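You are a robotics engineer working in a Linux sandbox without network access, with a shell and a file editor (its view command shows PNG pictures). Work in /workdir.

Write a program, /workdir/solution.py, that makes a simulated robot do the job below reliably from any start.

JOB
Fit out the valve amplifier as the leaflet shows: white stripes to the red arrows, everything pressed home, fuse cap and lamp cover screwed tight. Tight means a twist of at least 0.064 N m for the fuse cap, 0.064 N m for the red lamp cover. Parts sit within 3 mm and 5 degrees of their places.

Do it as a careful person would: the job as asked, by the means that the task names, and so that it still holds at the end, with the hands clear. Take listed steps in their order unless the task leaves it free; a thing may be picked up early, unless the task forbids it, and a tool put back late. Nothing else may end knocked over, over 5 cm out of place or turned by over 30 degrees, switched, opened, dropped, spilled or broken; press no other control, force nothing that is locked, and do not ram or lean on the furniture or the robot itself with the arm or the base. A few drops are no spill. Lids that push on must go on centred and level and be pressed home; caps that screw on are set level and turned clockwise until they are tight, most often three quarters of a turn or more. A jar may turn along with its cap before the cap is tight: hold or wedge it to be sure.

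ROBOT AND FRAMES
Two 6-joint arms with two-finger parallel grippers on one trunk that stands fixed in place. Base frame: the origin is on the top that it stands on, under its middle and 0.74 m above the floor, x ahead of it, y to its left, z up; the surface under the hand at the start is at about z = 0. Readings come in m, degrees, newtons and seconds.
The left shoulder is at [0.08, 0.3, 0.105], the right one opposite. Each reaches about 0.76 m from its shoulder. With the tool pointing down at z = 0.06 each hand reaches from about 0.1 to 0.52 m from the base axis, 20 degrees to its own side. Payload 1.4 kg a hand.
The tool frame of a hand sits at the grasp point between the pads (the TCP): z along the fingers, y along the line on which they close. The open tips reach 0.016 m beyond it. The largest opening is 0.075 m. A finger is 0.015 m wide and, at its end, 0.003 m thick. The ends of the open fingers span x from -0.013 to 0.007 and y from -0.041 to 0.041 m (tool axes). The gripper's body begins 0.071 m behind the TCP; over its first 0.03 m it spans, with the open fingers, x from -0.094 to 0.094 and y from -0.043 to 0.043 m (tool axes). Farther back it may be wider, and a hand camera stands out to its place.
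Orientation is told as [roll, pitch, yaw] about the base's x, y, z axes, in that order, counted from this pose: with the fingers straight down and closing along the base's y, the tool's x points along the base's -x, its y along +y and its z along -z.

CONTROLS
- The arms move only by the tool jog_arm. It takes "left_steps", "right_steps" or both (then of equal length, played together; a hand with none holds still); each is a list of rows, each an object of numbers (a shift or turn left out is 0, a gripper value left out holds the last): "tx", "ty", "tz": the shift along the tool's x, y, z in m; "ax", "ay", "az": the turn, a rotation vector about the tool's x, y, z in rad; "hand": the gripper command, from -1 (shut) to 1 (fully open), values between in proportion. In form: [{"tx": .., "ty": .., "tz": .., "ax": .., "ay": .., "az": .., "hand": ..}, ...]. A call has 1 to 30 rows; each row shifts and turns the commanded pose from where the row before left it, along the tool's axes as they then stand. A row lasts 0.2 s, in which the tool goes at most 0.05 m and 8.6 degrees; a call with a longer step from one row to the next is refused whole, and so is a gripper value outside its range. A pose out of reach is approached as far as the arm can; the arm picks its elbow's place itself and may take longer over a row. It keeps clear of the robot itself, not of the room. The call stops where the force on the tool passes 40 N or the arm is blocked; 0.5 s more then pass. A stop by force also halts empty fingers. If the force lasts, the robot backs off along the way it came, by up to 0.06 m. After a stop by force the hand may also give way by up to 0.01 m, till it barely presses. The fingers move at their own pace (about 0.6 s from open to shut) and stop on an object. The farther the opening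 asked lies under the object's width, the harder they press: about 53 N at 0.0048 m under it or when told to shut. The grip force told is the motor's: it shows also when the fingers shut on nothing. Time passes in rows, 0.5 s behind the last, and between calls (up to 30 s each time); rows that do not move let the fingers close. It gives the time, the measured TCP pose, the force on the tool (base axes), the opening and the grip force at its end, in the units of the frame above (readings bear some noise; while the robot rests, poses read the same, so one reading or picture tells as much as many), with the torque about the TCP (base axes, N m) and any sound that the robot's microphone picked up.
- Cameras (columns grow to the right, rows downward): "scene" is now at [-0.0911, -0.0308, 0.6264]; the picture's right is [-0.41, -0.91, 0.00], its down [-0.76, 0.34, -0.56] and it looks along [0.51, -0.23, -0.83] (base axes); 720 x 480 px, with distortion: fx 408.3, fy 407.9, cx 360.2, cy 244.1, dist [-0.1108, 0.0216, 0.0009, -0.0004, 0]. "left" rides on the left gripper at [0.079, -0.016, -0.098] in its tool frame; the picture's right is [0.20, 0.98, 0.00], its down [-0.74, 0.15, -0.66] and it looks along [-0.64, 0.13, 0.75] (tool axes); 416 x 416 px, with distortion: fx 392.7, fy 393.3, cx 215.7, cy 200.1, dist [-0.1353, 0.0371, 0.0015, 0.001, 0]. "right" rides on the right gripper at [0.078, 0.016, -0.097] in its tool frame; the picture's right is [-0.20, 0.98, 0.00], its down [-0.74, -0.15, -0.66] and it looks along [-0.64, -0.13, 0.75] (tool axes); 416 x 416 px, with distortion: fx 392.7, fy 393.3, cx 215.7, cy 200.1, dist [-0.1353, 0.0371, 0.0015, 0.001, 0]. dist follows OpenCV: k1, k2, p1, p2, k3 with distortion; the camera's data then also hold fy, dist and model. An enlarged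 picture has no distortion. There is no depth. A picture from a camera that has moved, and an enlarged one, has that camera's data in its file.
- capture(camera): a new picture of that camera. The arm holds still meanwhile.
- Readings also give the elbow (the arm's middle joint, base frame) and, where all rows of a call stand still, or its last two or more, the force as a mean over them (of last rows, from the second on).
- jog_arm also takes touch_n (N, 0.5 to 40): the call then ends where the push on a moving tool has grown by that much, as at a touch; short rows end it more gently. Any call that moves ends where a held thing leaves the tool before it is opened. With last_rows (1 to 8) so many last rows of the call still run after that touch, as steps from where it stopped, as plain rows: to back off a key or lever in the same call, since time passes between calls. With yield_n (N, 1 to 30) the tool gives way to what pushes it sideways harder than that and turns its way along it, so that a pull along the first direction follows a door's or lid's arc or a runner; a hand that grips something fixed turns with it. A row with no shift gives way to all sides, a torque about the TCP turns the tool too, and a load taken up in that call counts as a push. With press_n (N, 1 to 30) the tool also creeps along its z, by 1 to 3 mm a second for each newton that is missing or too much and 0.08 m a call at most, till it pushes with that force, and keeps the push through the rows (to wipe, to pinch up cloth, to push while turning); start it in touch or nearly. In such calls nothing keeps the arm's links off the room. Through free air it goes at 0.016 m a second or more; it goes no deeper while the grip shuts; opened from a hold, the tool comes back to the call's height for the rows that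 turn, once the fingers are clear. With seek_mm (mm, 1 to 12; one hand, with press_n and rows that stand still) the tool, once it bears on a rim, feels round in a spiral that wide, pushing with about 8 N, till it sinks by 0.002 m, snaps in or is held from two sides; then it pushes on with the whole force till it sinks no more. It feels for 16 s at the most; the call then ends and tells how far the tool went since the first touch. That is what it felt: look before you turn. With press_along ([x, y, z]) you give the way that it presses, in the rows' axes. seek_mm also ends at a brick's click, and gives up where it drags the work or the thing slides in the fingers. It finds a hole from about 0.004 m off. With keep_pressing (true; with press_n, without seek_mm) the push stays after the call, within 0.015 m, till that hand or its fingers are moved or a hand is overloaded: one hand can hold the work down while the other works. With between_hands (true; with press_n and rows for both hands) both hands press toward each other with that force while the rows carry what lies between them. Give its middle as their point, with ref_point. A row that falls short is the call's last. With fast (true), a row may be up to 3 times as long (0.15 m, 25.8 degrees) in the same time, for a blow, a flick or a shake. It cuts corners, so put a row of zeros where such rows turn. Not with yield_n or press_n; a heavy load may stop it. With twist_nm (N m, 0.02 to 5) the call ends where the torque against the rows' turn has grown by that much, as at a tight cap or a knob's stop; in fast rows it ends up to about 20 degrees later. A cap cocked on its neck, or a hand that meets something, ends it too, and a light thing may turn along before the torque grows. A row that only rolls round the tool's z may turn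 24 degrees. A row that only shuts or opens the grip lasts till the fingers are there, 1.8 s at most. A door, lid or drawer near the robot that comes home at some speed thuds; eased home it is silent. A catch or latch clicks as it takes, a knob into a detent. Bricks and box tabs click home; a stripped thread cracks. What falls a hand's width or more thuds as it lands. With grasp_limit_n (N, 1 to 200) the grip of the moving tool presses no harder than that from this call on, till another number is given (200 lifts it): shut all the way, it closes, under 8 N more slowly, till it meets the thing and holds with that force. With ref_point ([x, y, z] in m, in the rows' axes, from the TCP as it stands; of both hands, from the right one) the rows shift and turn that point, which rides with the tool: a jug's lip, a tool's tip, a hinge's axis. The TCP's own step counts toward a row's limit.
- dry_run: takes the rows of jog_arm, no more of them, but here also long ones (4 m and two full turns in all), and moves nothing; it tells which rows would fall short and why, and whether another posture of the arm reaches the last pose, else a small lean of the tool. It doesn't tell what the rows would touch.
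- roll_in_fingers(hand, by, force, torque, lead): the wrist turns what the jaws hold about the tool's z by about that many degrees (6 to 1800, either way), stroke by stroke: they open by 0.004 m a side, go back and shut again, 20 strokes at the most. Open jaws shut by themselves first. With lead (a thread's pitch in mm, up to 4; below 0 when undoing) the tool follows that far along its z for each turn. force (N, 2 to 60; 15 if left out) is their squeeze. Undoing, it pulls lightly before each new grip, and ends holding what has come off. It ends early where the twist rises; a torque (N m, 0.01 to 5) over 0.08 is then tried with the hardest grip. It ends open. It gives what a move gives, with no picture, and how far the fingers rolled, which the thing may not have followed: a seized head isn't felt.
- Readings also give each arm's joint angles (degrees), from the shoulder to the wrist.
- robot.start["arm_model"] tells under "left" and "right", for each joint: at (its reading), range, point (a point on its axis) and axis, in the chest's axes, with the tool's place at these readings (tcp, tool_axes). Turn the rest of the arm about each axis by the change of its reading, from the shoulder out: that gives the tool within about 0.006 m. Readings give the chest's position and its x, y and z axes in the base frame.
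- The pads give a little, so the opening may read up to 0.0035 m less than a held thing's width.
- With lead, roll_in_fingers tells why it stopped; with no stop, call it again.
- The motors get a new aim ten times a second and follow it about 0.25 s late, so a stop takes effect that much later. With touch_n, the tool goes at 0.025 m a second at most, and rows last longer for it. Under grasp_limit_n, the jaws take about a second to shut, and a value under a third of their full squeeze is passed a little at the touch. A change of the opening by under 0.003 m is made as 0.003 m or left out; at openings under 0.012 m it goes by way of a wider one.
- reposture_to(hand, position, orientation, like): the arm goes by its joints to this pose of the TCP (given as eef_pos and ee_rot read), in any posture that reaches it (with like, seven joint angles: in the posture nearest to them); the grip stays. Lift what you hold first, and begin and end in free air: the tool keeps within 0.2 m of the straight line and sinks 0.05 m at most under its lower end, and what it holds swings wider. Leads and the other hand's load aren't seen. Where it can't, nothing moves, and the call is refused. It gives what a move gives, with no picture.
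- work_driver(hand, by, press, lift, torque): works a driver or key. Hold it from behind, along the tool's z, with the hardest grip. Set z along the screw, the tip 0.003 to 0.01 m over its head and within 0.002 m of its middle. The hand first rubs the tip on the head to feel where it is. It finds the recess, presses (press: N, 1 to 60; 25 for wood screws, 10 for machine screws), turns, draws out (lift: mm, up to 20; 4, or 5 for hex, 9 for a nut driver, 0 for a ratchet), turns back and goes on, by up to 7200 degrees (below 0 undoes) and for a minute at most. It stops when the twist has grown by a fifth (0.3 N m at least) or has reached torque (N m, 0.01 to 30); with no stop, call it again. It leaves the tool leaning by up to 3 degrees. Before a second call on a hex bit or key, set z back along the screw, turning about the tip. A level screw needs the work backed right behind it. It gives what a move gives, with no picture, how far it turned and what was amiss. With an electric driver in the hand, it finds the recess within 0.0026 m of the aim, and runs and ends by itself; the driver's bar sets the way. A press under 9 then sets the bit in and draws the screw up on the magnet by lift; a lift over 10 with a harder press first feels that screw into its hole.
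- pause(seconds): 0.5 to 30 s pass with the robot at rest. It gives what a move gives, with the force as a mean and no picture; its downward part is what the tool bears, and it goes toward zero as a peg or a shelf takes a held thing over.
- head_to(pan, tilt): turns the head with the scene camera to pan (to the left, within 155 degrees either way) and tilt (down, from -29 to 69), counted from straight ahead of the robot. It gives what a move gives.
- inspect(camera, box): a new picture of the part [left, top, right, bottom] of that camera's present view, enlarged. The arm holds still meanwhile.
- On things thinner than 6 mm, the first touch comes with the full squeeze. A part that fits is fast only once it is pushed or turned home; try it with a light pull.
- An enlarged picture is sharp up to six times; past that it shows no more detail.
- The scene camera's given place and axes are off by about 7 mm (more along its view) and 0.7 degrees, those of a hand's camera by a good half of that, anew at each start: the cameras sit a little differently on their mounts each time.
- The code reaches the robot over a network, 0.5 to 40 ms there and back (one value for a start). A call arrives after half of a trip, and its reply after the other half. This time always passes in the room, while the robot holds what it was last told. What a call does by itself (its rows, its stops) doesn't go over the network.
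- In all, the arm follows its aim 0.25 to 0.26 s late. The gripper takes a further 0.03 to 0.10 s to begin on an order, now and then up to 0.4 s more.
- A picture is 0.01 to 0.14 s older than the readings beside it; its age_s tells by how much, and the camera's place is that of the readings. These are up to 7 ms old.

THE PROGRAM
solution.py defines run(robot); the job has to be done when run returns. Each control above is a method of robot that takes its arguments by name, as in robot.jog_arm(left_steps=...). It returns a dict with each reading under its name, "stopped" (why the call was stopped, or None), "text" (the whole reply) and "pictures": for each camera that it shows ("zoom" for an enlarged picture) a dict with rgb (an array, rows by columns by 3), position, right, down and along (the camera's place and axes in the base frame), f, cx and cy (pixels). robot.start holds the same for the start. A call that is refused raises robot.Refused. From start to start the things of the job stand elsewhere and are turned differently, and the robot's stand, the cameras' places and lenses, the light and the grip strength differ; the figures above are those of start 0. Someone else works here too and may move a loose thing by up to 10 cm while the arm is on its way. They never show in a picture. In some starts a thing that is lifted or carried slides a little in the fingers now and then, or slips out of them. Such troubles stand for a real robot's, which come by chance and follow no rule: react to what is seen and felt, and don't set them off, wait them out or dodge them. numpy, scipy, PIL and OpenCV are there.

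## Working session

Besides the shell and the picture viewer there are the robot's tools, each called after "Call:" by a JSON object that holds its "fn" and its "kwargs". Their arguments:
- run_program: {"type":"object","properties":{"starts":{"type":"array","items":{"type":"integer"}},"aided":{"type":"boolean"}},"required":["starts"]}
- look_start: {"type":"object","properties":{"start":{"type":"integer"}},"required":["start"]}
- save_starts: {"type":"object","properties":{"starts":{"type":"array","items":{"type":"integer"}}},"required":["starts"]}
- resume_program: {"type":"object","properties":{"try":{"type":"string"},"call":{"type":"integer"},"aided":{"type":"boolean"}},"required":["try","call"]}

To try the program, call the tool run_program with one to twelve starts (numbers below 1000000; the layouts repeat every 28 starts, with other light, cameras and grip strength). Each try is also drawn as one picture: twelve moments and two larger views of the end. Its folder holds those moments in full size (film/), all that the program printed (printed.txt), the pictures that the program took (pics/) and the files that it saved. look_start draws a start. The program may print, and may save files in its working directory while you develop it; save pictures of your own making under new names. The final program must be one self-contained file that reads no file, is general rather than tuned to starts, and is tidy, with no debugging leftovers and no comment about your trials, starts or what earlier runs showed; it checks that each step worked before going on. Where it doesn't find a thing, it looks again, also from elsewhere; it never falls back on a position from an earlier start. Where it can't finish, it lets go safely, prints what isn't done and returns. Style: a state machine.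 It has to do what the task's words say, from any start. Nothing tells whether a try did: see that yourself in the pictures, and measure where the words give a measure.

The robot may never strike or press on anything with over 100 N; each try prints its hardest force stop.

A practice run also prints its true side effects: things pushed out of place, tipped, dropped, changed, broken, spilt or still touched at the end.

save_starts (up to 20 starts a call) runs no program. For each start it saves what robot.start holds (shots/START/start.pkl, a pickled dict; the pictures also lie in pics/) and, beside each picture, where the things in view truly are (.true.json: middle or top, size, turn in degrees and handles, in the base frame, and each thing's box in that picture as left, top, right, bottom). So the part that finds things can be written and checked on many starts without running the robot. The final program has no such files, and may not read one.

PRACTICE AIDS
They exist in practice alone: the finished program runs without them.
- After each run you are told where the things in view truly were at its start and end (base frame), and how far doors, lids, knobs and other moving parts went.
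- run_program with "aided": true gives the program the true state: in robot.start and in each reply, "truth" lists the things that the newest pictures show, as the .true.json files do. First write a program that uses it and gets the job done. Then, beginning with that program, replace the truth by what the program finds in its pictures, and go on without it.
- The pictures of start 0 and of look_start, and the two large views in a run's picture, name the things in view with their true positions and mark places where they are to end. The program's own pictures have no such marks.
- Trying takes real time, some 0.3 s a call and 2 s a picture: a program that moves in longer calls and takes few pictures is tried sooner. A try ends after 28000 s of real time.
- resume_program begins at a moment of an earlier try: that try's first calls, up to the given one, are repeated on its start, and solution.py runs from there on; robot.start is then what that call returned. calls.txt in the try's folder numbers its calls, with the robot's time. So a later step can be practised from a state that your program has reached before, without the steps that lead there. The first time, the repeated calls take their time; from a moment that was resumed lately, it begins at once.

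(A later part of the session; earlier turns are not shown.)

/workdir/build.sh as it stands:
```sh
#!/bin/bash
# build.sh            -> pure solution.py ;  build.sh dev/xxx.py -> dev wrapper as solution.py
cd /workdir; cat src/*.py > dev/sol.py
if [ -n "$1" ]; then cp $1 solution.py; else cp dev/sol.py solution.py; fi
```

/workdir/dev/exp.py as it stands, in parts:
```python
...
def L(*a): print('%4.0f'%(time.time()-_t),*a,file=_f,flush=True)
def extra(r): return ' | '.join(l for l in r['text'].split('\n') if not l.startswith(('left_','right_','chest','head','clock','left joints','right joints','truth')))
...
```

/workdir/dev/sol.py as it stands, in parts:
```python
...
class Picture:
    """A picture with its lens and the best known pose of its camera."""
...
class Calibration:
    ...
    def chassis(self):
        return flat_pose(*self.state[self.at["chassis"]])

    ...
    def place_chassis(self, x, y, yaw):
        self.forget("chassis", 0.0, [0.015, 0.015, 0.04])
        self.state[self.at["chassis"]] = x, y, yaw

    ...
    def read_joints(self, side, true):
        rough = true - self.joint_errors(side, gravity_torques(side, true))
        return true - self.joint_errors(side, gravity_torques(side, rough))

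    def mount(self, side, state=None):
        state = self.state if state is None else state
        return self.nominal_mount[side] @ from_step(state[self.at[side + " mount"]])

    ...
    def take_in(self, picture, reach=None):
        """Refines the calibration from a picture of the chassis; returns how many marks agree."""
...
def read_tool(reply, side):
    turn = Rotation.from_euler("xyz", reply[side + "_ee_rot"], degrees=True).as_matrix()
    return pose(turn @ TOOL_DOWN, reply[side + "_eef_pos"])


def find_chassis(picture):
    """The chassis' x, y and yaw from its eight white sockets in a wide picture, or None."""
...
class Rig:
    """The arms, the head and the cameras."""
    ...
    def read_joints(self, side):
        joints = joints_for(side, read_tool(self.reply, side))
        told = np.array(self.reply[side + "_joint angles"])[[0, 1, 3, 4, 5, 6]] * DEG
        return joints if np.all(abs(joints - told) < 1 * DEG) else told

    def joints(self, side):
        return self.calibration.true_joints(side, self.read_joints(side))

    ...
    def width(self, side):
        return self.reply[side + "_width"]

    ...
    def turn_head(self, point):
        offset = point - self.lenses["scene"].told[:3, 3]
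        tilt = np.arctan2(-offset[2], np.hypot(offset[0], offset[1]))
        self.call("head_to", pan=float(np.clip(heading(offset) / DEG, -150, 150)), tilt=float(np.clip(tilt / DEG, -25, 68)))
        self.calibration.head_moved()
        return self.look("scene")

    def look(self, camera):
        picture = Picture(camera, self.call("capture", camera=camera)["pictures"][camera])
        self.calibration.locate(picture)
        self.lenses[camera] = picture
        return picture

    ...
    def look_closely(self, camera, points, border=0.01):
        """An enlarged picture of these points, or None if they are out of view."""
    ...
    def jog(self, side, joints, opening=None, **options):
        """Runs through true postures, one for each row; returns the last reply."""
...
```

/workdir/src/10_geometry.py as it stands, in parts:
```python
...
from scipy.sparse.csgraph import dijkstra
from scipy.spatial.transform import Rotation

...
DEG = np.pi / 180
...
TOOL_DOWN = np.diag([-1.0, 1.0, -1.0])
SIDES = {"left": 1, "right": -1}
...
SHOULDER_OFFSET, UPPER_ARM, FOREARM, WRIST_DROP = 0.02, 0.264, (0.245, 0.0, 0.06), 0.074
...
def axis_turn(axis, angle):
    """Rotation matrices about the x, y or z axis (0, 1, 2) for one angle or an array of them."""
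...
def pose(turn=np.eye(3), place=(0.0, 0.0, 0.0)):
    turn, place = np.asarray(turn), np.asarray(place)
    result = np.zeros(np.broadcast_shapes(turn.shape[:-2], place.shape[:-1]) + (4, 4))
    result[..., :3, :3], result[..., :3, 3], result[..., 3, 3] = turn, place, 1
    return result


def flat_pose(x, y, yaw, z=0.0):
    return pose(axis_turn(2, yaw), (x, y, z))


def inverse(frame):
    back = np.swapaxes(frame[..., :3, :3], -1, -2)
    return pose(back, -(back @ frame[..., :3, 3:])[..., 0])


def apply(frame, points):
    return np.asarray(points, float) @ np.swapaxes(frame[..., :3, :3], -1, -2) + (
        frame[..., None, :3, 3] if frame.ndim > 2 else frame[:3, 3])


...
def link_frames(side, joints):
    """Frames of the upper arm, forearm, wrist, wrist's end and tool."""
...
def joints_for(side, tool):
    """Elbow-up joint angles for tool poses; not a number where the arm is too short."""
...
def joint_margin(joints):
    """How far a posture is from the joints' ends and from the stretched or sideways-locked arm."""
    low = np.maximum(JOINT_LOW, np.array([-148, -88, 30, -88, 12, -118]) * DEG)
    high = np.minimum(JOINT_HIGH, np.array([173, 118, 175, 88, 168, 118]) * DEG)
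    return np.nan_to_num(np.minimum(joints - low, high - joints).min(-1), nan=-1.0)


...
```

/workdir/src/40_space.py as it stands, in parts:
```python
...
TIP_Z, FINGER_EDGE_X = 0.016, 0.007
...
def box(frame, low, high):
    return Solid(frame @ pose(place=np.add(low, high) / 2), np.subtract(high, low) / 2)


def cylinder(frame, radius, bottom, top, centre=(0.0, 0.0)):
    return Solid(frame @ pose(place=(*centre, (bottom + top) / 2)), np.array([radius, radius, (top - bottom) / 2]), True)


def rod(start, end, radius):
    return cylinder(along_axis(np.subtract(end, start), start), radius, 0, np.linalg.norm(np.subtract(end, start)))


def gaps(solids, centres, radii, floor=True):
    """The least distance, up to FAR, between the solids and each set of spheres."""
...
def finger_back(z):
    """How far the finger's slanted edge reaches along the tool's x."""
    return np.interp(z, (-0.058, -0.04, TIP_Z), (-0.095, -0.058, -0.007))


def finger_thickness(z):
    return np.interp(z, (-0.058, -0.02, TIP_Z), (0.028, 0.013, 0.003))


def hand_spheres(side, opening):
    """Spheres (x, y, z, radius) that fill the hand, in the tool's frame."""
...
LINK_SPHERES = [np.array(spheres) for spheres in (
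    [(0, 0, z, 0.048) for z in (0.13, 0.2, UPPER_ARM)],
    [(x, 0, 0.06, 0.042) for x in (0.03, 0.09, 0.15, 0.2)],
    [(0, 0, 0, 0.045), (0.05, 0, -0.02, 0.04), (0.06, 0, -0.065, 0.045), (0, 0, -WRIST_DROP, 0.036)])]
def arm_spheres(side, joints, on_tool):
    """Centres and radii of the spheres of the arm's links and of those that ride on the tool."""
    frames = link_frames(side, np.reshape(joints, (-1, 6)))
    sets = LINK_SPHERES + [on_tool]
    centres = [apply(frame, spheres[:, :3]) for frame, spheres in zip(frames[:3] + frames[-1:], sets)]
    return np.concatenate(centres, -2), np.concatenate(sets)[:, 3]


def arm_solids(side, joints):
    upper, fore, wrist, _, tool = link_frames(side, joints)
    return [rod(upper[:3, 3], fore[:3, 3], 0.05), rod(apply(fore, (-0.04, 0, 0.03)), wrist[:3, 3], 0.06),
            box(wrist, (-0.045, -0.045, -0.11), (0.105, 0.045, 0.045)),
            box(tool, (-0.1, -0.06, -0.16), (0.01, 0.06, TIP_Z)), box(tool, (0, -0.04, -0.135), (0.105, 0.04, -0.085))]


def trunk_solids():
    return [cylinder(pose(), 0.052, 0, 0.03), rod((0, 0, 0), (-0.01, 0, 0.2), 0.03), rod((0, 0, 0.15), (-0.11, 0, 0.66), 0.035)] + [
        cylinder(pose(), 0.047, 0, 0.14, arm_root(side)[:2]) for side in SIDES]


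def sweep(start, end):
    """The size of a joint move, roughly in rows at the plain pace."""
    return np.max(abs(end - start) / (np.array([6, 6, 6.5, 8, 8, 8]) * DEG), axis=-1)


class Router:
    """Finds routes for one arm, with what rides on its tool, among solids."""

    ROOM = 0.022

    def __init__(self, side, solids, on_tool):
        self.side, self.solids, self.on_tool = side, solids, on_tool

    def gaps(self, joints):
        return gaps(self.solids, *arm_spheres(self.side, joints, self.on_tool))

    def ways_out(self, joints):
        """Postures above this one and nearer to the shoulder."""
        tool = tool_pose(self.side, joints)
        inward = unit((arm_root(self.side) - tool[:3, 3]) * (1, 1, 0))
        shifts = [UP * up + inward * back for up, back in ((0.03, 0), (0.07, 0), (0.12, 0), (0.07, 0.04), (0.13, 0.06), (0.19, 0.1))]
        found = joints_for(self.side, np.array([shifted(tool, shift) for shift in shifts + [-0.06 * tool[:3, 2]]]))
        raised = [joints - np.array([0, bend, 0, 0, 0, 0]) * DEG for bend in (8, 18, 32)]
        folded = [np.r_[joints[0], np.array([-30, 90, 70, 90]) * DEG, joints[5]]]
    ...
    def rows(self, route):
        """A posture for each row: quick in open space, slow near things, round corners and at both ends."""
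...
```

View /tmp/a.png

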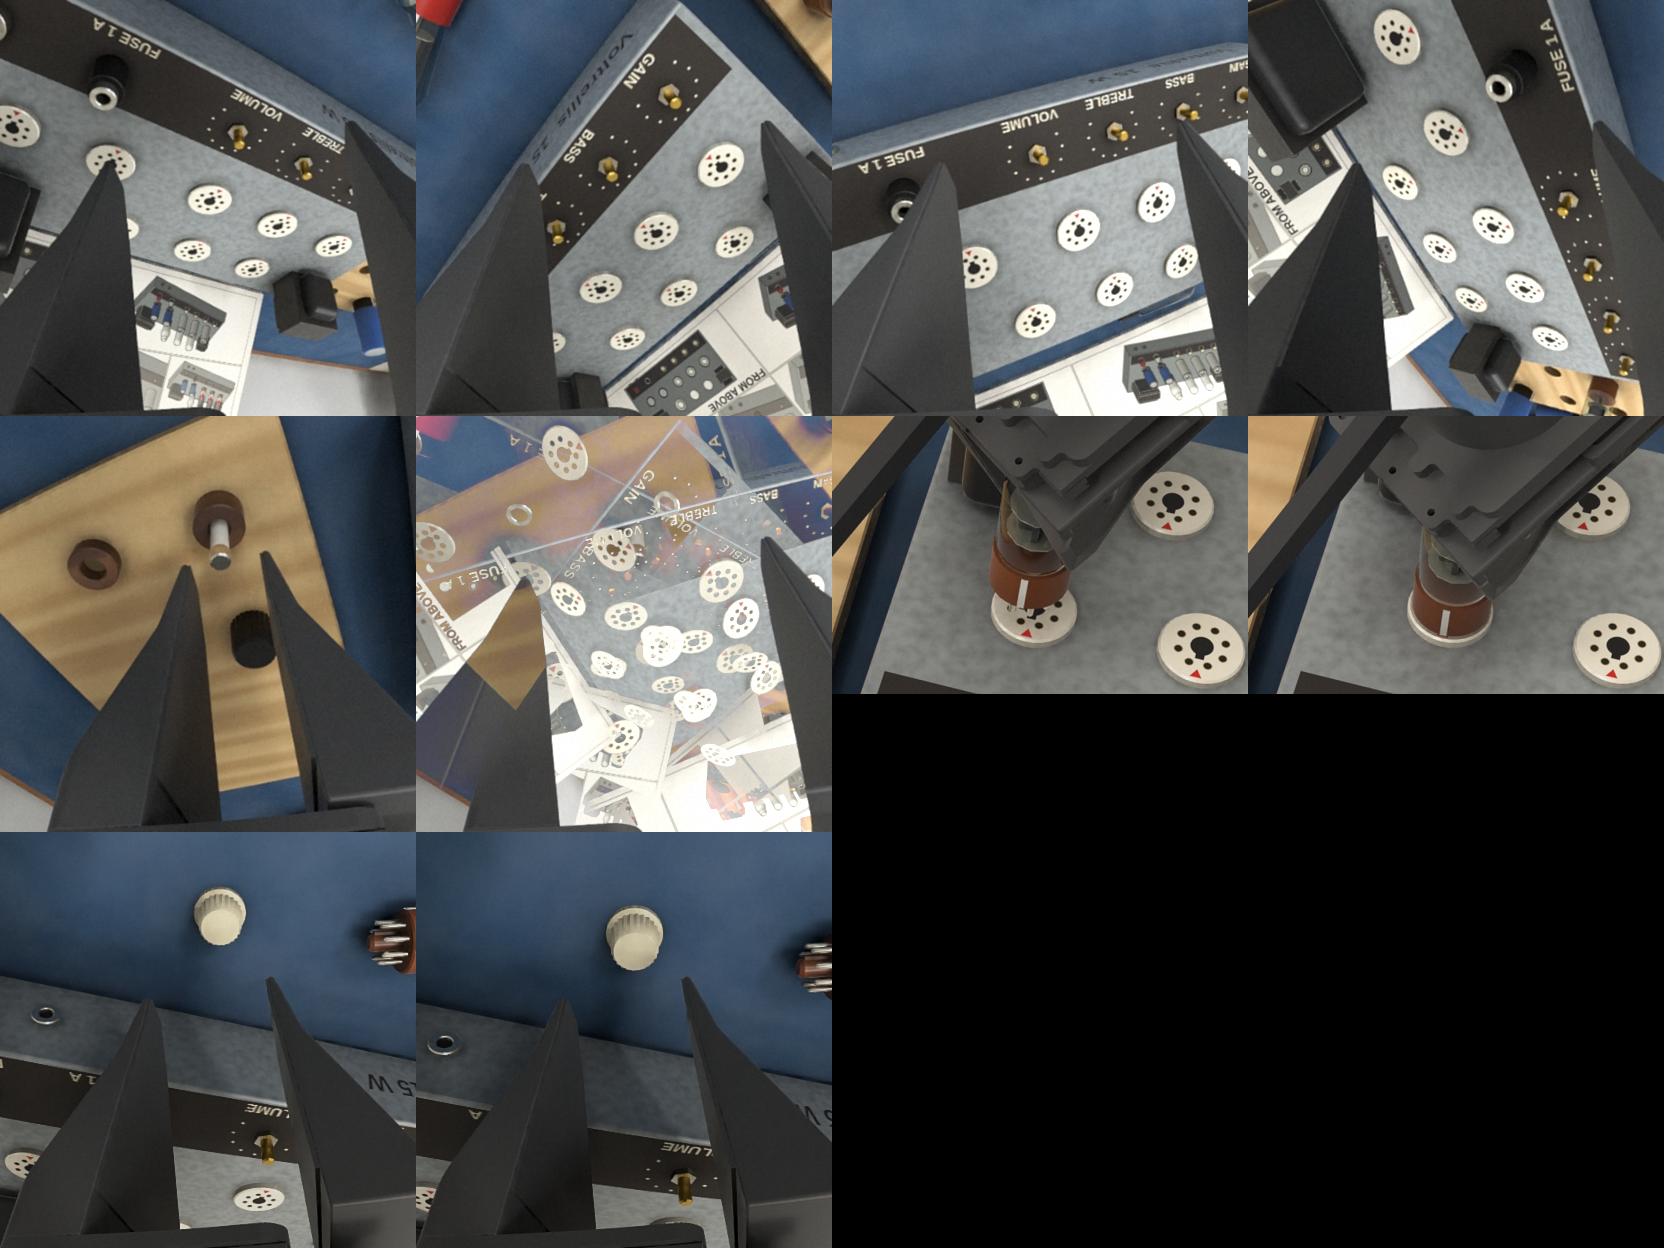

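```bash
cd /workdir; grep -h -o '"name": "[a-z ]*"' shots/*/pics/*.true.json | sort | uniq -c; python3 - <<'E'
import json,glob,pickle
seen={}
for f in glob.glob('shots/*/pics/*.true.json')+glob.glob('runs/*/pics/*.true.json'):
    for t in json.load(open(f))['things']:
        seen.setdefault(t['name'],t)
for k,t in seen.items(): print(t)
r=pickle.load(open('shots/3/start.pkl','rb'))
print(r.keys()); print(r['text'][:1500])
E
cat runs/012_start12/calls.txt | head -30; cat dev/e5.py
```

```text
    165 "name": "blue capacitor"
    153 "name": "cream knob"
     69 "name": "fuse cap"
     66 "name": "pilot bulb"
     84 "name": "rectifier valve"
     69 "name": "red lamp cover"
    252 "name": "short valve"
    168 "name": "tall valve"
    252 "name": "valve shield"
     66 "name": "white fuse"
{'name': 'white fuse', 'centre': [0.26, -0.547, 0.024], 'size': [0.006, 0.006, 0.032], 'yaw': -90.0, 'tilt': 0, 'foot_top_z': [0.008, 0.04]}
{'name': 'tall valve', 'centre': [0.106, 0.072, 0.015], 'size': [0.032, 0.032, 0.1], 'yaw': -155.0, 'tilt': 90, 'foot_top_z': [-0.004, 0.035], 'box': [194, 347, 244, 408]}
{'name': 'rectifier valve', 'centre': [0.099, -0.116, 0.017], 'size': [0.039, 0.039, 0.112], 'yaw': -66.0, 'tilt': 85, 'foot_top_z': [-0.011, 0.045], 'box': [298, 290, 346, 341]}
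{'name': 'blue capacitor', 'centre': [0.467, -0.244, 0.016], 'size': [0.034, 0.034, 0.082], 'yaw': 149.0, 'tilt': 90, 'foot_top_z': [-0.004, 0.037], 'box': [259, 144, 288, 159]}
{'name': 'short valve', 'centre': [0.204, -0.108, 0.014], 'size': [0.029, 0.029, 0.076], 'yaw': -11.0, 'tilt': 91, 'foot_top_z': [-0.004, 0.032], 'box': [266, 258, 307, 285]}
{'name': 'valve shield', 'centre': [0.466, -0.567, 0.026], 'size': [0.035, 0.035, 0.07], 'yaw': -160.0, 'tilt': 90, 'foot_top_z': [0.008, 0.043], 'box': [379, 83, 408, 107]}
{'name': 'fuse cap', 'centre': [0.211, -0.724, 0.009], 'size': [0.02, 0.02, 0.018], 'yaw': 178.0, 'tilt': 0, 'foot_top_z': [0.0, 0.018], 'box': [505, 129, 515, 140]}
{'name': 'cream knob', 'centre': [0.525, -0.541, 0.009], 'size': [0.023, 0.023, 0.017], 'yaw': -136.0, 'tilt': 0, 'foot_top_z': [0.0, 0.017]}
{'name': 'pilot bulb', 'centre': [0.207, -0.29, 0.013], 'size': [0.009, 0.009, 0.026], 'yaw': 97.0, 'tilt': 0, 'foot_top_z': [0.0, 0.026], 'box': [457, 230, 464, 238]}
{'name': 'red lamp cover', 'centre': [0.648, -0.342, 0.009], 'size': [0.02, 0.02, 0.025], 'yaw': -153.0, 'tilt': 95, 'foot_top_z': [-0.002, 0.02], 'box': [412, 89, 422, 100]}
dict_keys(['stopped', 'text', 'clock', 'left_eef_pos', 'left_ee_rot', 'left_contact_force', 'left_ft_torque', 'left_width', 'left_grasp_force', 'left_joint angles', 'left_elbow', 'right_eef_pos', 'right_ee_rot', 'right_contact_force', 'right_ft_torque', 'right_width', 'right_grasp_force', 'right_joint angles', 'right_elbow', 'chest position', 'chest axes', 'head pan, tilt', 'pictures', 'arm_model'])
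clock: 0.0
left_eef_pos: [0.3968, 0.2967, 0.1103]
left_ee_rot: [-0.3, 1.2, 0.1]
left_contact_force: [0.7, -0.2, 0.9]
left_ft_torque: [-0.02, -0.02, 0.01]
left_width: 0.0751
left_grasp_force: 0.0
left_joint angles: [0.4, 25.6, 0.0, 76.8, 78.9, 89.7, 0.4]
left_elbow: [0.1939, 0.2989, 0.343]
right_eef_pos: [0.19, -0.6298, 0.1217]
right_ee_rot: [-1.5, -1.0, -0.2]
right_contact_force: [-0.3, -0.9, -0.6]
right_ft_torque: [0.0, 0.0, 0.0]
right_width: 0.0751
right_grasp_force: 0.1
right_joint angles: [-62.3, 20.7, 0.0, 80.6, 76.8, 89.9, -62.0]
right_elbow: [0.1131, -0.4002, 0.3519]
chest position: [-0.0001, -0.0002, 0.1049]
chest axes: [[1.0, 0.0, 0.0], [0.0, 1.0, 0.0], [0.0, 0.0, 1.0]]
head pan, tilt: [-35.8, 60.5]
1 2.2 s jog_arm
2 3.5 s jog_arm
3 5.6 s jog_arm
4 7.2 s jog_arm
5 8.3 s head_to
6 8.3 s capture
7 8.4 s inspect
8 11.3 s jog_arm
9 11.3 s capture
10 14.3 s jog_arm
11 14.3 s capture
12 16.3 s jog_arm
13 16.4 s capture
14 19.4 s jog_arm
15 19.4 s capture
16 21.4 s jog_arm
17 22.6 s jog_arm
18 23.9 s jog_arm
19 25.2 s jog_arm
20 26.5 s jog_arm
21 27.8 s jog_arm
22 29.6 s jog_arm
23 30.7 s jog_arm
24 32.6 s jog_arm
25 34.7 s jog_arm
26 36.1 s head_to
27 36.1 s capture
28 36.1 s capture
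29 36.2 s inspect
30 37.3 s jog_arm
import sys; sys.path.insert(0,'/workdir/dev')
from exp import *
def run(robot):
    rig=begin(robot); C=rig.calibration; S='right'
    calib(rig,S,5)
    c=apply(C.chassis,[-.033,-.04,DECK_Z]); az=heading(c-arm_root(S))/DEG
    T=tl([0,0,0],az,30); T[:3,3]=c-T[:3,2]*.016
    jgo(rig,S,shifted(T,UP*.05),opening=0); rig.glide(S,shifted(T,UP*.002))
    for f in (5,10,15,20):
        r=fpush(rig,S,T,c,f); st(rig,S,'f %d'%f,T[:3,3],r); L((joints_for(S,rig.commanded[S])-rig.read_joints(S))/DEG)
    fpush(rig,S,T,c,0,4); rig.glide(S,shifted(T,UP*.05))
    park(rig,S); rig.turn_head(apply(C.chassis,[-.03,-.22,0])); r=robot.capture(camera='scene'); tru=r['truth']
    r=robot.inspect(camera='scene',box=[300,100,719,479]); tru+=r['truth']
    for name,xy,z,gz in (('white fuse',(-.0635,-.086),.081,.006),('fuse cap',(-.0635,-.086),.081,.005),('pilot bulb',(-.0635,-.148),.069,.004)):
        os=[o for o in tru if o['name']==name and o['tilt']<5 and .14<np.hypot(*(np.array(o['centre'][:2])-arm_root(S)[:2]))<.42]
        if not os: continue
        o=os[0]; L('=====',o); c=np.array(o['centre']); foot,top=o['foot_top_z']; goal=apply(C.chassis,[*xy,z])
        g=np.r_[c[:2],top+gz]; T=tl(g,heading(c-arm_root(S))/DEG); T[:3,3]+=T[:3,0]*.001
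        up(rig,S); jgo(rig,S,shifted(T,UP*.05),opening=o['size'][0]+.016); rig.glide(S,T); save(rig.look(S),'at')
        r=rig.stay(S,1,0,grasp_limit_n=200); st(rig,S,'shut',g,r); h=rig.tool(S)[2,3]-foot
        rig.glide(S,shifted(T,UP*.1),.08); G=tl(goal+UP*h,heading(goal-arm_root(S))/DEG)
        jgo(rig,S,shifted(G,UP*.04)); C.take_in(rig.look(S),.004); rig.glide(S,shifted(G,UP*.012)); p=rig.look(S); L('in',C.take_in(p)); save(p,'hover')
        o2,p=near(rig,goal+UP*.02,name,S,.03); L(o2,goal*1000); save(p,'hz'); 
        if not o2: continue
        d=goal-np.array(o2['centre']); d[2]=0; d+=rig.tool(S)[:3,3]-G[:3,3]; d[2]=0; G=shifted(G,d); ref=G[:3,3]
        for d in (3,-5):
            r=rig.glide(S,shifted(G,UP*d/1000)); st(rig,S,'d %d'%d,ref,r)
        L(near(rig,goal,name,S,.03)[0])
        if name=='fuse cap':
            for k in range(2):
                r=rig.call('roll_in_fingers',hand=S,by=540,force=20,torque=.08,lead=1); st(rig,S,'roll',ref,r); L(near(rig,goal,name,S,.03)[0])
        else:
            if rig.tool(S)[2,3]>ref[2]-.002:
                r=rig.stay(S,5,press_n=8,seek_mm=4); st(rig,S,'seek',ref,r); L(near(rig,goal,name,S,.03)[0]); sync(rig,S)
            for k in range(10):
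                if 'heard' in r['text']: break
                z0=rig.tool(S)[2,3]; r=fpush(rig,S,shifted(rig.tool(S),-UP*.003),goal,min(3*k+3,24)); st(rig,S,'f %d'%k,ref,r)
            o2,p=near(rig,goal,name,S,.03); L(o2); save(p,'in')
        sync(rig,S); rig.stay(S,1,o['size'][0]+.012); rig.glide(S,shifted(rig.tool(S),UP*.04)); o2,p=near(rig,goal,name,S,.03); L('end',o2); save(p,'end')
```

```bash
cd /workdir; python3 - <<'E'
import pickle,glob,json
import numpy as np
for f in ['runs/008_start24/rec.pkl','runs/007_start8/rec.pkl']:
    r=pickle.load(open(f,'rb')); print(type(r),len(r)); 
    x=r[0] if isinstance(r,list) else r
    print(type(x), x.keys() if isinstance(x,dict) else [type(y) for y in x])
E
grep -rh "valve rack\|parts board\|amplifier chassis" runs/*/log.txt runs/*/printed.txt | head -5; cat runs/007_start8/solution.py | head -60; python3 -c "
import json,glob
for i in range(28):
    T={}
    for f in glob.glob(f'/workdir/shots/{i}/pics/*.true.json'):
        for t in json.load(open(f))['things']: T[(t['name'],tuple(t['centre']))]=t
    print(i,len(T),end='; ')
"
```

```text
import sys; sys.path.insert(0,'/workdir/dev')
from exp import *
def run(robot):
    rig=begin(robot,(-25,-15)); rec=[]; seen={}
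    for pt in ([.3,-.3,0],[.3,.3,0],[.35,0,0]):
        rig.turn_head(np.array(pt)); r=robot.capture(camera='scene')
        for o in r['truth']:
            key=(o['name'],*o.get('centre',[]))
            if key in seen: continue
            seen[key]=o; c=np.array(o['centre']); L(o)
            if max(o['size'])>.15: continue
            p=rig.look_closely('scene',c,.06)
            if p is not None: rec.append((o,p))
    C=rig.calibration
    for y in (-.12,0.,.12):
        p=rig.look_closely('scene',apply(C.chassis,[0,y,.07]),.1); rec.append(({'name':'chassis','frame':C.chassis},p))
    for b in ([-.0635,-.11,.07],[-.0635,0,.06]):
        p=rig.look_closely('scene',apply(C.chassis,b),.04); rec.append(({'name':'chassis','frame':C.chassis},p))
    r=robot.capture(camera='scene')
    rig.turn_head(np.array([.5,.15,.5])); c=rig.lenses['scene'].frame; rt,dn,a=c[:3,:3].T; S='left'
    p=c[:3,3]+a*.42
    for sg in (1,-1):
      for ang in (0,30,-30,60,-60):
        z=rt*np.cos(ang*DEG)+dn*np.sin(ang*DEG); T=pose(np.c_[np.cross(sg*a,z),sg*a,z],p+rt*.05)
        if joint_margin(joints_for(S,T))>3*DEG:
            up(rig,S); jgo(rig,S,T,opening=0); rec.append(({'name':'hand','T':rig.tool(S)},rig.look_closely('scene',apply(T,[-.02,0,-.08]),.13))); break
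    pickle.dump(rec,open('rec.pkl','wb'))
0 16; 1 16; 2 16; 3 16; 4 16; 5 16; 6 16; 7 16; 8 16; 9 16; 10 16; 11 16; 12 16; 13 16; 14 16; 15 16; 16 16; 17 16; 18 16; 19 16; 20 16; 21 16; 22 16; 23 16; 24 16; 25 16; 26 16; 27 16; Traceback (most recent call last):
  File "<stdin>", line 4, in <module>
ModuleNotFoundError: No module named 'sol'
```

```bash
cd /workdir; ./build.sh dev/e5.py; cat runs/007_start8/log.txt | cut -c1-220; cat runs/007_start2/log.txt | cut -c1-220 | grep -v "valve'\|knob\|shield"; cat runs/007_start8/printed.txt | head -20
```

```text
  18 scene 100
  21 {'name': 'white fuse', 'centre': [0.268, -0.238, 0.024], 'size': [0.006, 0.006, 0.032], 'yaw': -90.0, 'tilt': 0, 'foot_top_z': [0.008, 0.04]}
  21 {'name': 'pilot bulb', 'centre': [0.083, -0.062, 0.013], 'size': [0.009, 0.009, 0.026], 'yaw': -139.0, 'tilt': 0, 'foot_top_z': [0.0, 0.026]}
  22 {'name': 'tall valve', 'centre': [0.125, 0.168, 0.015], 'size': [0.032, 0.032, 0.1], 'yaw': 83.0, 'tilt': 90, 'foot_top_z': [-0.004, 0.035]}
  22 {'name': 'rectifier valve', 'centre': [0.632, 0.317, 0.017], 'size': [0.039, 0.039, 0.112], 'yaw': -150.0, 'tilt': 85, 'foot_top_z': [-0.011, 0.045]}
  22 {'name': 'blue capacitor', 'centre': [0.53, 0.303, 0.017], 'size': [0.034, 0.034, 0.082], 'yaw': 2.0, 'tilt': 90, 'foot_top_z': [-0.003, 0.037]}
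  22 {'name': 'short valve', 'centre': [0.135, 0.072, 0.014], 'size': [0.029, 0.029, 0.076], 'yaw': -31.0, 'tilt': 91, 'foot_top_z': [-0.004, 0.032]}
  23 {'name': 'short valve', 'centre': [0.207, 0.035, 0.014], 'size': [0.029, 0.029, 0.076], 'yaw': -65.0, 'tilt': 91, 'foot_top_z': [-0.004, 0.032]}
  23 {'name': 'short valve', 'centre': [0.335, 0.295, 0.046], 'size': [0.029, 0.029, 0.076], 'yaw': -91.0, 'tilt': 0, 'foot_top_z': [0.008, 0.084]}
  23 {'name': 'valve shield', 'centre': [0.469, -0.326, 0.025], 'size': [0.035, 0.035, 0.07], 'yaw': -47.0, 'tilt': 90, 'foot_top_z': [0.003, 0.047]}
  24 {'name': 'valve shield', 'centre': [0.316, -0.245, 0.026], 'size': [0.035, 0.035, 0.07], 'yaw': -144.0, 'tilt': 90, 'foot_top_z': [0.001, 0.05]}
  25 {'name': 'valve shield', 'centre': [0.614, -0.277, 0.018], 'size': [0.035, 0.035, 0.07], 'yaw': 136.0, 'tilt': 90, 'foot_top_z': [0.0, 0.035]}
  26 {'name': 'fuse cap', 'centre': [0.125, -0.181, 0.009], 'size': [0.02, 0.02, 0.018], 'yaw': -10.0, 'tilt': 0, 'foot_top_z': [0.0, 0.018]}
  27 {'name': 'red lamp cover', 'centre': [0.285, -0.383, 0.009], 'size': [0.02, 0.02, 0.025], 'yaw': -55.0, 'tilt': 95, 'foot_top_z': [-0.002, 0.02]}
  27 {'name': 'cream knob', 'centre': [0.152, -0.282, 0.009], 'size': [0.023, 0.023, 0.017], 'yaw': 39.0, 'tilt': 0, 'foot_top_z': [0.0, 0.017]}
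  28 {'name': 'cream knob', 'centre': [0.229, -0.403, 0.009], 'size': [0.023, 0.023, 0.017], 'yaw': 152.0, 'tilt': 0, 'foot_top_z': [0.0, 0.017]}
  29 {'name': 'cream knob', 'centre': [0.185, -0.129, 0.009], 'size': [0.023, 0.023, 0.017], 'yaw': -129.0, 'tilt': 0, 'foot_top_z': [0.0, 0.017]}
  36 {'name': 'tall valve', 'centre': [0.149, 0.279, 0.015], 'size': [0.032, 0.032, 0.1], 'yaw': -173.0, 'tilt': 90, 'foot_top_z': [-0.004, 0.035]}
  37 {'name': 'blue capacitor', 'centre': [0.153, 0.378, 0.017], 'size': [0.034, 0.034, 0.082], 'yaw': -101.0, 'tilt': 90, 'foot_top_z': [-0.003, 0.037]}
  38 {'name': 'cream knob', 'centre': [0.449, -0.419, 0.009], 'size': [0.023, 0.023, 0.017], 'yaw': 147.0, 'tilt': 0, 'foot_top_z': [0.0, 0.017]}
  17 scene 100
  19 {'name': 'pilot bulb', 'centre': [0.397, -0.225, 0.021], 'size': [0.009, 0.009, 0.026], 'yaw': 85.0, 'tilt': 0, 'foot_top_z': [0.008, 0.034]}
  20 {'name': 'blue capacitor', 'centre': [0.514, 0.323, 0.017], 'size': [0.034, 0.034, 0.082], 'yaw': -17.0, 'tilt': 90, 'foot_top_z': [-0.003, 0.037]}
  21 {'name': 'blue capacitor', 'centre': [0.47, 0.249, 0.017], 'size': [0.034, 0.034, 0.082], 'yaw': 152.0, 'tilt': 90, 'foot_top_z': [-0.003, 0.037]}
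  25 {'name': 'fuse cap', 'centre': [0.145, -0.227, 0.009], 'size': [0.02, 0.02, 0.018], 'yaw': 176.0, 'tilt': 0, 'foot_top_z': [0.0, 0.018]}
  26 {'name': 'red lamp cover', 'centre': [0.281, -0.217, 0.016], 'size': [0.02, 0.02, 0.025], 'yaw': 15.0, 'tilt': 94, 'foot_top_z': [0.003, 0.03]}
  38 {'name': 'white fuse', 'centre': [0.268, -0.188, 0.024], 'size': [0.006, 0.006, 0.032], 'yaw': -90.0, 'tilt': 0, 'foot_top_z': [0.008, 0.04]}
```

```bash
cd /workdir; df -h /workdir /tmp | cat; du -sh runs shots; python3 - <<'E'
import re
s=open('src/40_space.py').read()
s=s.replace('''    [(0, 0, z, 0.048) for z in (0.13, 0.2, UPPER_ARM)],
    [(x, 0, 0.06, 0.042) for x in (0.03, 0.09, 0.15, 0.2)],''','''    [(0, 0, 0.13, 0.048), (0, 0, 0.2, 0.05), (0, 0, UPPER_ARM, 0.06)],
    [(0.03, 0, 0.05, 0.058)] + [(x, 0, 0.06, 0.042) for x in (0.09, 0.15, 0.2)],''')
old=s[s.index('def arm_solids'):s.index('def trunk_solids')]
new='''def arm_solids(side, joints):
    """The arm and its hand, without the fingers."""
    upper, fore, wrist, _, tool = link_frames(side, joints)
    lens = (0.085, -0.016 * SIDES[side], -0.109)
    return [rod(upper[:3, 3], fore[:3, 3], 0.045), rod(apply(fore, (-0.06, 0, 0.03)), apply(fore, (0.07, 0, 0.03)), 0.065),
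            rod(apply(fore, (0, 0, 0.06)), wrist[:3, 3], 0.045), box(wrist, (-0.045, -0.045, -0.11), (0.105, 0.045, 0.045)),
            box(tool, (-0.1, -0.047, -0.095), (0.008, 0.047, -0.058)), cylinder(tool, 0.033, -0.17, -0.09, (-0.044, 0)),
            rod(apply(tool, (-0.02, 0, -0.122)), apply(tool, lens), 0.009), box(tool @ pose(place=lens), [-0.02] * 3, [0.02] * 3)]


def finger_corners(tool, opening):
    """The corner points of each of the two fingers."""
    corners = np.array([(x, opening / 2 + out, z) for z in (TIP_Z, -0.04, -0.058)
                        for x, out in ((FINGER_EDGE_X, 0), (FINGER_EDGE_X, finger_thickness(z)), (finger_back(z), 0))])
    return [apply(tool, corners * (1, sign, 1)) for sign in (-1, 1)]


class Screens:
    """Convex bodies, given by their corners, that hide what is behind them."""

    def __init__(self, bodies):
        self.planes = [np.unique(ConvexHull(corners).equations.round(7), axis=0) for corners in bodies]

    def hide(self, eye, points):
        rays = np.reshape(points, (-1, 3)) - eye
        hidden = np.zeros(len(rays), bool)
        for planes in self.planes:
            start, slope = planes[:, :3] @ eye + planes[:, 3], rays @ planes[:, :3].T
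            if start.max() > 0 and (start + slope).min(0).max() < 0 or start.max() > 0 and np.all(start[(start + slope).min(0) > 0] < 0):
                reach = -start / np.where(abs(slope) < 1e-12, 1e-12, slope)
                hidden |= np.where(slope < 0, reach, 0).max(1) < np.where(slope >= 0, reach, 1).min(1).clip(max=0.995)
        return hidden.reshape(np.shape(points)[:-1])


'''
s=s.replace(old,new)
s=s.replace('''            if start.max() > 0 and (start + slope).min(0).max() < 0 or start.max() > 0 and np.all(start[(start + slope).min(0) > 0] < 0):
''','''            if start.max() > 0 and not np.any((start > 0) & (start + slope.min(0) > 0)):
''')
open('src/40_space.py','w').write(s)
s=open('src/10_geometry.py').read()
s=s.replace("from scipy.spatial.transform","from scipy.spatial import ConvexHull\nfrom scipy.spatial.transform")
open('src/10_geometry.py','w').write(s)
E
cat > dev/e6.py <<'E'
import sys; sys.path.insert(0,'/workdir/dev')
from exp import *
def fixtures(ch):
    lean=ch@pose(axis_turn(1,38*DEG),(0.185,0,0))
    return [box(ch,(-.091,-.192,0),(.099,.188,.085)),box(ch,(.04,-.183,0),(.09,-.09,.125)),box(ch,(.04,.13,0),(.092,.185,.106)),
      box(lean,(0,-.187,0),(.01,.187,.35)),box(ch,(-1,-.7,0),(1,-.505,1.5)),box(ch,(.375,-1,0),(.6,1.5,1.5)),box(ch,(-.03,.38,0),(.22,.63,.08)),box(ch,(-.13,.21,0),(.16,.37,.125)),box(ch,(-1,-1,0),(1,1,.06))]+trunk_solids()
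PARK=np.array([0,-60,70,80,90,0])*DEG
def move(rig,S,q,solids):
    O='left' if S=='right' else 'right'
    R=Router(S,solids+arm_solids(O,rig.joints(O)),hand_spheres(S,rig.aim[S])); t=time.time()
    route=R.route(rig.joints(S),q); rows=R.rows(route); t1=time.time()-t; c=rig.reply['clock']
    r=rig.jog(S,rows,fast=True); L('move',S,len(route),len(rows),'plan %.2f sim %.1f'%(t1,r['clock']-c),r['stopped'],(rig.joints(S)-q)/DEG,extra(r)[:200])
def views(rig,S,point,solids):
    az,el,roll,d=[a.ravel() for a in np.meshgrid(np.arange(0,360,20)*DEG,np.array([5,20,35,48])*DEG,np.arange(0,360,15)*DEG,[.22,.28,.36])]
    turn=axis_turn(2,az)@axis_turn(1,el)@axis_turn(2,roll)@TOOL_DOWN
    cams=pose(turn,point-turn[:,:,2]*d[:,None]+turn[:,:,1]*d[:,None]*.12)
    q=joints_for(S,cams@inverse(rig.calibration.mount(S))); ok=joint_margin(q)>6*DEG
    q,cams,d,el=q[ok],cams[ok],d[ok],el[ok]
    ok=gaps(solids,*arm_spheres(S,q,hand_spheres(S,.075)))>.03
    return q[ok],cams[ok],d[ok],el[ok]
def run(robot):
    rig=Rig(robot); C=rig.calibration; C.place_chassis(*find_chassis(rig.lenses['scene'])); rec=[]
    last={}
    call=rig.call
    def spy(control,**k):
        r=call(control,**k)
        if control in('capture','inspect'): last['t']=r['truth']
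        return r
    rig.call=spy
    def keep(tag,p,**k):
        if p is None: return
        q=Picture.__new__(Picture); q.__dict__.update(p.__dict__); q.rgb=cv2.imencode('.png',p.rgb)[1]
        rec.append(dict(tag=tag,pic=q.__dict__,truth=last['t'],joints={s:rig.joints(s) for s in SIDES},read={s:rig.read_joints(s) for s in SIDES},width={s:rig.width(s) for s in SIDES},chassis=C.chassis,**k))
    for S in SIDES: move(rig,S,PARK,fixtures(C.chassis))
    keep('wide',rig.turn_head(C.chassis[:3,3])); p=rig.look_closely('scene',apply(C.chassis,[[x,y,.055] for x in(-.09,.09) for y in(-.17,.17)])); L('scene',C.take_in(p,.025)); keep('chassis',p)
    sol=fixtures(C.chassis)
    for y in np.arange(-.39,.6,.225):
        keep('wide',rig.turn_head(apply(C.chassis,[0,y,0])))
        for x in (-.23,0,.24):
            cell=apply(C.chassis,[[x+u,y+v,.02] for u in(-.12,.12) for v in(-.1125,.1125)])
            keep('tile',rig.look_closely('scene',cell,.05),cell=cell)
    for S in SIDES:
        done=[]
        for y in (.1,-.1,.05,-.05,0,0):
            q,cams,d,el=views(rig,S,apply(C.chassis,[.06 if len(done)<2 else 0,y,.055]),sol)
            if not len(q): L('no view'); continue
            if len(done)<2: cost=el/DEG/10+d*10+sweep(q,rig.joints(S))/15+(cams[:,0,3]<C.chassis[0,3]+.06)
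            else: cost=d*10+el/DEG/30-np.min([np.minimum(abs(q-o)[:,3:],50*DEG).sum(1) for o in done],0)/(30*DEG)+sweep(q,rig.joints(S))/10
            k=np.argmin(cost); done.append(q[k]); move(rig,S,q[k],sol); p=rig.look(S); n=C.take_in(p,.025); L('cal',S,len(q),n,q[k]/DEG,d[k],el[k]/DEG); keep('cal',p,n=n)
        move(rig,S,PARK,sol)
    pickle.dump(dict(rec=rec,state=C.state,cov=C.covariance,at=C.at,mount=C.nominal_mount),open('rec.pkl','wb'))
E
./build.sh dev/e6.py
```

```text
Filesystem      Size  Used Avail Use% Mounted on
/dev/vda        252G  1.9G   80G   3% /
/dev/vda        252G  1.9G   80G   3% /
424M	runs
83M	shots
```

Call:
{"fn": "run_program", "kwargs": {"starts": [0,8], "aided": true}}

```text
start 0: the program crashed; ended at 0 s after 0 calls; force stops 0; side effects: none; picture: runs/013_start0/film.png
truly, at the start (base frame, m): white fuse middle [0.283, -0.529, 0.024], turned -86.0 degrees; pilot bulb middle [0.181, -0.356, 0.013], turned -17.0 degrees; tall valve middle [0.213, -0.066, 0.015], turned 26.0 degrees; tall valve middle [0.15, 0.044, 0.015], turned -47.0 degrees; rectifier valve middle [0.391, 0.041, 0.063], turned -90.0 degrees; blue capacitor middle [0.541, 0.01, 0.017], turned -58.0 degrees; blue capacitor middle [0.465, -0.098, 0.016], turned -145.0 degrees; short valve middle [0.126, -0.209, 0.014], turned -171.0 degrees; short valve middle [0.487, -0.154, 0.014], turned -94.0 degrees; short valve middle [0.475, -0.213, 0.014], turned 36.0 degrees; valve shield middle [0.474, -0.571, 0.025], turned -74.0 degrees; valve shield middle [0.344, -0.703, 0.018], turned -149.0 degrees; valve shield middle [0.166, -0.663, 0.018], turned 175.0 degrees; fuse cap middle [0.609, -0.657, 0.009], turned 76.0 degrees; cream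 knob middle [0.433, -0.689, 0.009], turned 165.0 degrees; cream knob middle [0.19, -0.559, 0.009], turned -74.0 degrees
truly, at the end (base frame, m): white fuse middle [0.283, -0.529, 0.024], turned -86.0 degrees; pilot bulb middle [0.181, -0.356, 0.013], turned -17.0 degrees; tall valve middle [0.213, -0.066, 0.015], turned 26.0 degrees; tall valve middle [0.15, 0.044, 0.015], turned -47.0 degrees; rectifier valve middle [0.391, 0.041, 0.063], turned -90.0 degrees; blue capacitor middle [0.541, 0.01, 0.017], turned -58.0 degrees; blue capacitor middle [0.465, -0.098, 0.016], turned -145.0 degrees; short valve middle [0.126, -0.209, 0.014], turned -171.0 degrees; short valve middle [0.487, -0.154, 0.014], turned -94.0 degrees; short valve middle [0.475, -0.213, 0.014], turned 36.0 degrees; valve shield middle [0.474, -0.571, 0.025], turned -74.0 degrees; valve shield middle [0.344, -0.703, 0.018], turned -149.0 degrees; valve shield middle [0.166, -0.663, 0.018], turned 175.0 degrees; fuse cap middle [0.609, -0.657, 0.009], turned 76.0 degrees; cream knob middle [0.433, -0.689, 0.009], turned 165.0 degrees; cream knob middle [0.19, -0.559, 0.009], turned -74.0 degrees
Traceback (most recent call last):
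  File "solution.py", line 34, in run
    for S in SIDES: move(rig,S,PARK,fixtures(C.chassis))
                    ~~~~^^^^^^^^^^^^^^^^^^^^^^^^^^^^^^^^
  File "solution.py", line 11, in move
    route=R.route(rig.joints(S),q); rows=R.rows(route); t1=time.time()-t; c=rig.reply['clock']
  File "/workdir/dev/sol.py", line 814, in route
    raise Trouble("no free route")
sol.Trouble: no free route

start 8: the program crashed; ended at 0 s after 0 calls; force stops 0; side effects: none; picture: runs/013_start8/film.png
truly, at the start (base frame, m): white fuse middle [0.268, -0.238, 0.024], turned -90.0 degrees; pilot bulb middle [0.083, -0.062, 0.013], turned -139.0 degrees; tall valve middle [0.125, 0.168, 0.015], turned 83.0 degrees; tall valve middle [0.149, 0.279, 0.015], turned -173.0 degrees; rectifier valve middle [0.632, 0.317, 0.017], turned -150.0 degrees; blue capacitor middle [0.53, 0.303, 0.017], turned 2.0 degrees; short valve middle [0.135, 0.072, 0.014], turned -31.0 degrees; short valve middle [0.207, 0.035, 0.014], turned -65.0 degrees; short valve middle [0.335, 0.295, 0.046], turned -91.0 degrees; valve shield middle [0.469, -0.326, 0.025], turned -47.0 degrees; valve shield middle [0.316, -0.245, 0.026], turned -144.0 degrees; valve shield middle [0.614, -0.277, 0.018], turned 136.0 degrees; fuse cap middle [0.125, -0.181, 0.009], turned -10.0 degrees; red lamp cover middle [0.285, -0.383, 0.009], turned -55.0 degrees; cream knob middle [0.152, -0.282, 0.009], turned 39.0 degrees; cream knob middle [0.185, -0.129, 0.009], turned -129.0 degrees
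truly, at the end (base frame, m): white fuse middle [0.268, -0.238, 0.024], turned -90.0 degrees; pilot bulb middle [0.083, -0.062, 0.013], turned -139.0 degrees; tall valve middle [0.125, 0.168, 0.015], turned 83.0 degrees; tall valve middle [0.149, 0.279, 0.015], turned -173.0 degrees; rectifier valve middle [0.632, 0.317, 0.017], turned -150.0 degrees; blue capacitor middle [0.53, 0.303, 0.017], turned 2.0 degrees; short valve middle [0.135, 0.072, 0.014], turned -31.0 degrees; short valve middle [0.207, 0.035, 0.014], turned -65.0 degrees; short valve middle [0.335, 0.295, 0.046], turned -91.0 degrees; valve shield middle [0.469, -0.326, 0.025], turned -47.0 degrees; valve shield middle [0.316, -0.245, 0.026], turned -144.0 degrees; valve shield middle [0.614, -0.277, 0.018], turned 136.0 degrees; fuse cap middle [0.125, -0.181, 0.009], turned -10.0 degrees; red lamp cover middle [0.285, -0.383, 0.009], turned -55.0 degrees; cream knob middle [0.152, -0.282, 0.009], turned 39.0 degrees; cream knob middle [0.185, -0.129, 0.009], turned -129.0 degrees
Traceback (most recent call last):
  File "solution.py", line 34, in run
    for S in SIDES: move(rig,S,PARK,fixtures(C.chassis))
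                    ~~~~^^^^^^^^^^^^^^^^^^^^^^^^^^^^^^^^
  File "solution.py", line 11, in move
    route=R.route(rig.joints(S),q); rows=R.rows(route); t1=time.time()-t; c=rig.reply['clock']
  File "/workdir/dev/sol.py", line 814, in route
    raise Trouble("no free route")
sol.Trouble: no free route
```

```bash
cd /workdir; sed -i 's/\[(0, 0, 0.13, 0.048), (0, 0, 0.2, 0.05), (0, 0, UPPER_ARM, 0.06)\]/[(0, 0, 0.18, 0.048), (0, 0, UPPER_ARM, 0.06)]/' src/40_space.py; ./build.sh dev/e6.py; mkdir -p /tmp/w; cd /tmp/w; cat > t.py <<'E'
import sys; sys.path.insert(0,'/workdir/dev')
from e6 import *
for i in range(28):
    st=pickle.load(open(f'/workdir/shots/{i}/start.pkl','rb')); ch=flat_pose(*find_chassis(Picture('scene',st['pictures']['scene']))); sol=fixtures(ch)
    q={S:joints_for(S,read_tool(st,S)) for S in SIDES}; out=[]
    for S,O in (('left','right'),('right','left')):
        R=Router(S,sol+arm_solids(O,q[O]),hand_spheres(S,.075)); t=time.time()
        g=R.gaps(np.array([q[S],PARK]))
        try: r=R.route(q[S],PARK); out.append((S,g*1000,len(r),len(R.rows(r)),round(time.time()-t,2)))
        except Trouble: out.append((S,g*1000,'FAIL'))
        q[S]=PARK
    print(i,ch[:2,3]*1000,out)
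E
python3 t.py
```

```text
0 [ 345. -272.] [('left', array([16.7, 56.5]), 2, 8, 0.0), ('right', array([29.7, 56.5]), 2, 9, 0.0)]
1 [ 357. -281.] [('left', array([16.8, 56.5]), 2, 8, 0.0), ('right', array([42.3, 56.5]), 2, 9, 0.0)]
2 [336.  88.] [('left', array([-17.2,  56.5]), 2, 9, 0.0), ('right', array([44.4, 53.9]), 2, 8, 0.0)]
3 [ 345. -266.] [('left', array([13.8, 56.5]), 2, 8, 0.0), ('right', array([44.4, 56.5]), 2, 9, 0.0)]
4 [333. -68.] [('left', array([-21.8,  56.5]), 2, 9, 0.0), ('right', array([24. , 56.5]), 2, 7, 0.0)]
5 [ 285. -122.] [('left', array([-3. , 56.5]), 2, 9, 0.0), ('right', array([-7.2, 56.5]), 2, 9, 0.0)]
6 [ 348. -278.] [('left', array([16.6, 56.5]), 2, 8, 0.0), ('right', array([41.6, 56.5]), 2, 9, 0.0)]
7 [ 330. -275.] [('left', array([21.3, 56.5]), 2, 8, 0.0), ('right', array([47.1, 56.5]), 2, 9, 0.0)]
8 [351.  25.] [('left', array([-25.7,  56.5]), 2, 9, 0.0), ('right', array([46.1, 56.5]), 2, 8, 0.0)]
9 [ 348. -170.] [('left', array([21.9, 56.5]), 2, 8, 0.0), ('right', array([45.4, 56.5]), 2, 8, 0.0)]
10 [ 351. -167.] [('left', array([21.1, 56.5]), 2, 8, 0.0), ('right', array([40.7, 56.5]), 2, 8, 0.0)]
11 [ 336. -176.] [('left', array([19. , 56.5]), 2, 8, 0.0), ('right', array([46. , 56.5]), 2, 8, 0.0)]
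12 [345. -71.] [('left', array([-29.2,  56.5]), 2, 9, 0.0), ('right', array([24.1, 56.5]), 2, 7, 0.0)]
13 [ 345. -173.] [('left', array([14.6, 56.5]), 2, 8, 0.0), ('right', array([46.4, 56.5]), 2, 8, 0.0)]
14 [ 339. -170.] [('left', array([21.2, 56.5]), 2, 8, 0.0), ('right', array([46.8, 56.5]), 2, 8, 0.0)]
15 [ 363. -188.] [('left', array([10.5, 56.5]), 2, 8, 0.0), ('right', array([46.5, 56.5]), 2, 8, 0.0)]
16 [ 336. -278.] [('left', array([20.7, 56.5]), 2, 8, 0.0), ('right', array([38.6, 56.5]), 2, 9, 0.0)]
17 [ 342. -185.] [('left', array([19.1, 56.5]), 2, 8, 0.0), ('right', array([44.5, 56.5]), 2, 8, 0.0)]
18 [ 330. -263.] [('left', array([15.4, 56.5]), 2, 8, 0.0), ('right', array([41. , 56.5]), 2, 9, 0.0)]
19 [339.  25.] [('left', array([-27.5,  56.5]), 2, 9, 0.0), ('right', array([42.2, 56.5]), 2, 8, 0.0)]
20 [ 333. -179.] [('left', array([21.7, 56.5]), 2, 8, 0.0), ('right', array([48.7, 56.5]), 2, 8, 0.0)]
21 [ 336. -173.] [('left', array([21.5, 56.5]), 2, 8, 0.0), ('right', array([47.1, 56.5]), 2, 8, 0.0)]
22 [ 348. -281.] [('left', array([15.9, 56.5]), 2, 8, 0.0), ('right', array([44.4, 56.5]), 2, 9, 0.0)]
23 [330. -83.] [('left', array([-20.9,  56.5]), 2, 9, 0.0), ('right', array([25.8, 56.5]), 2, 7, 0.0)]
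24 [342. -77.] [('left', array([-16.7,  56.5]), 2, 9, 0.0), ('right', array([26. , 56.5]), 2, 7, 0.0)]
25 [ 342. -188.] [('left', array([21.4, 56.5]), 2, 8, 0.0), ('right', array([50.9, 56.5]), 2, 8, 0.0)]
26 [ 342. -179.] [('left', array([20.9, 56.5]), 2, 8, 0.0), ('right', array([ 3.9, 56.5]), 2, 9, 0.0)]
27 [ 336. -269.] [('left', array([16.6, 56.5]), 2, 8, 0.0), ('right', array([41.5, 56.5]), 2, 9, 0.0)]
```

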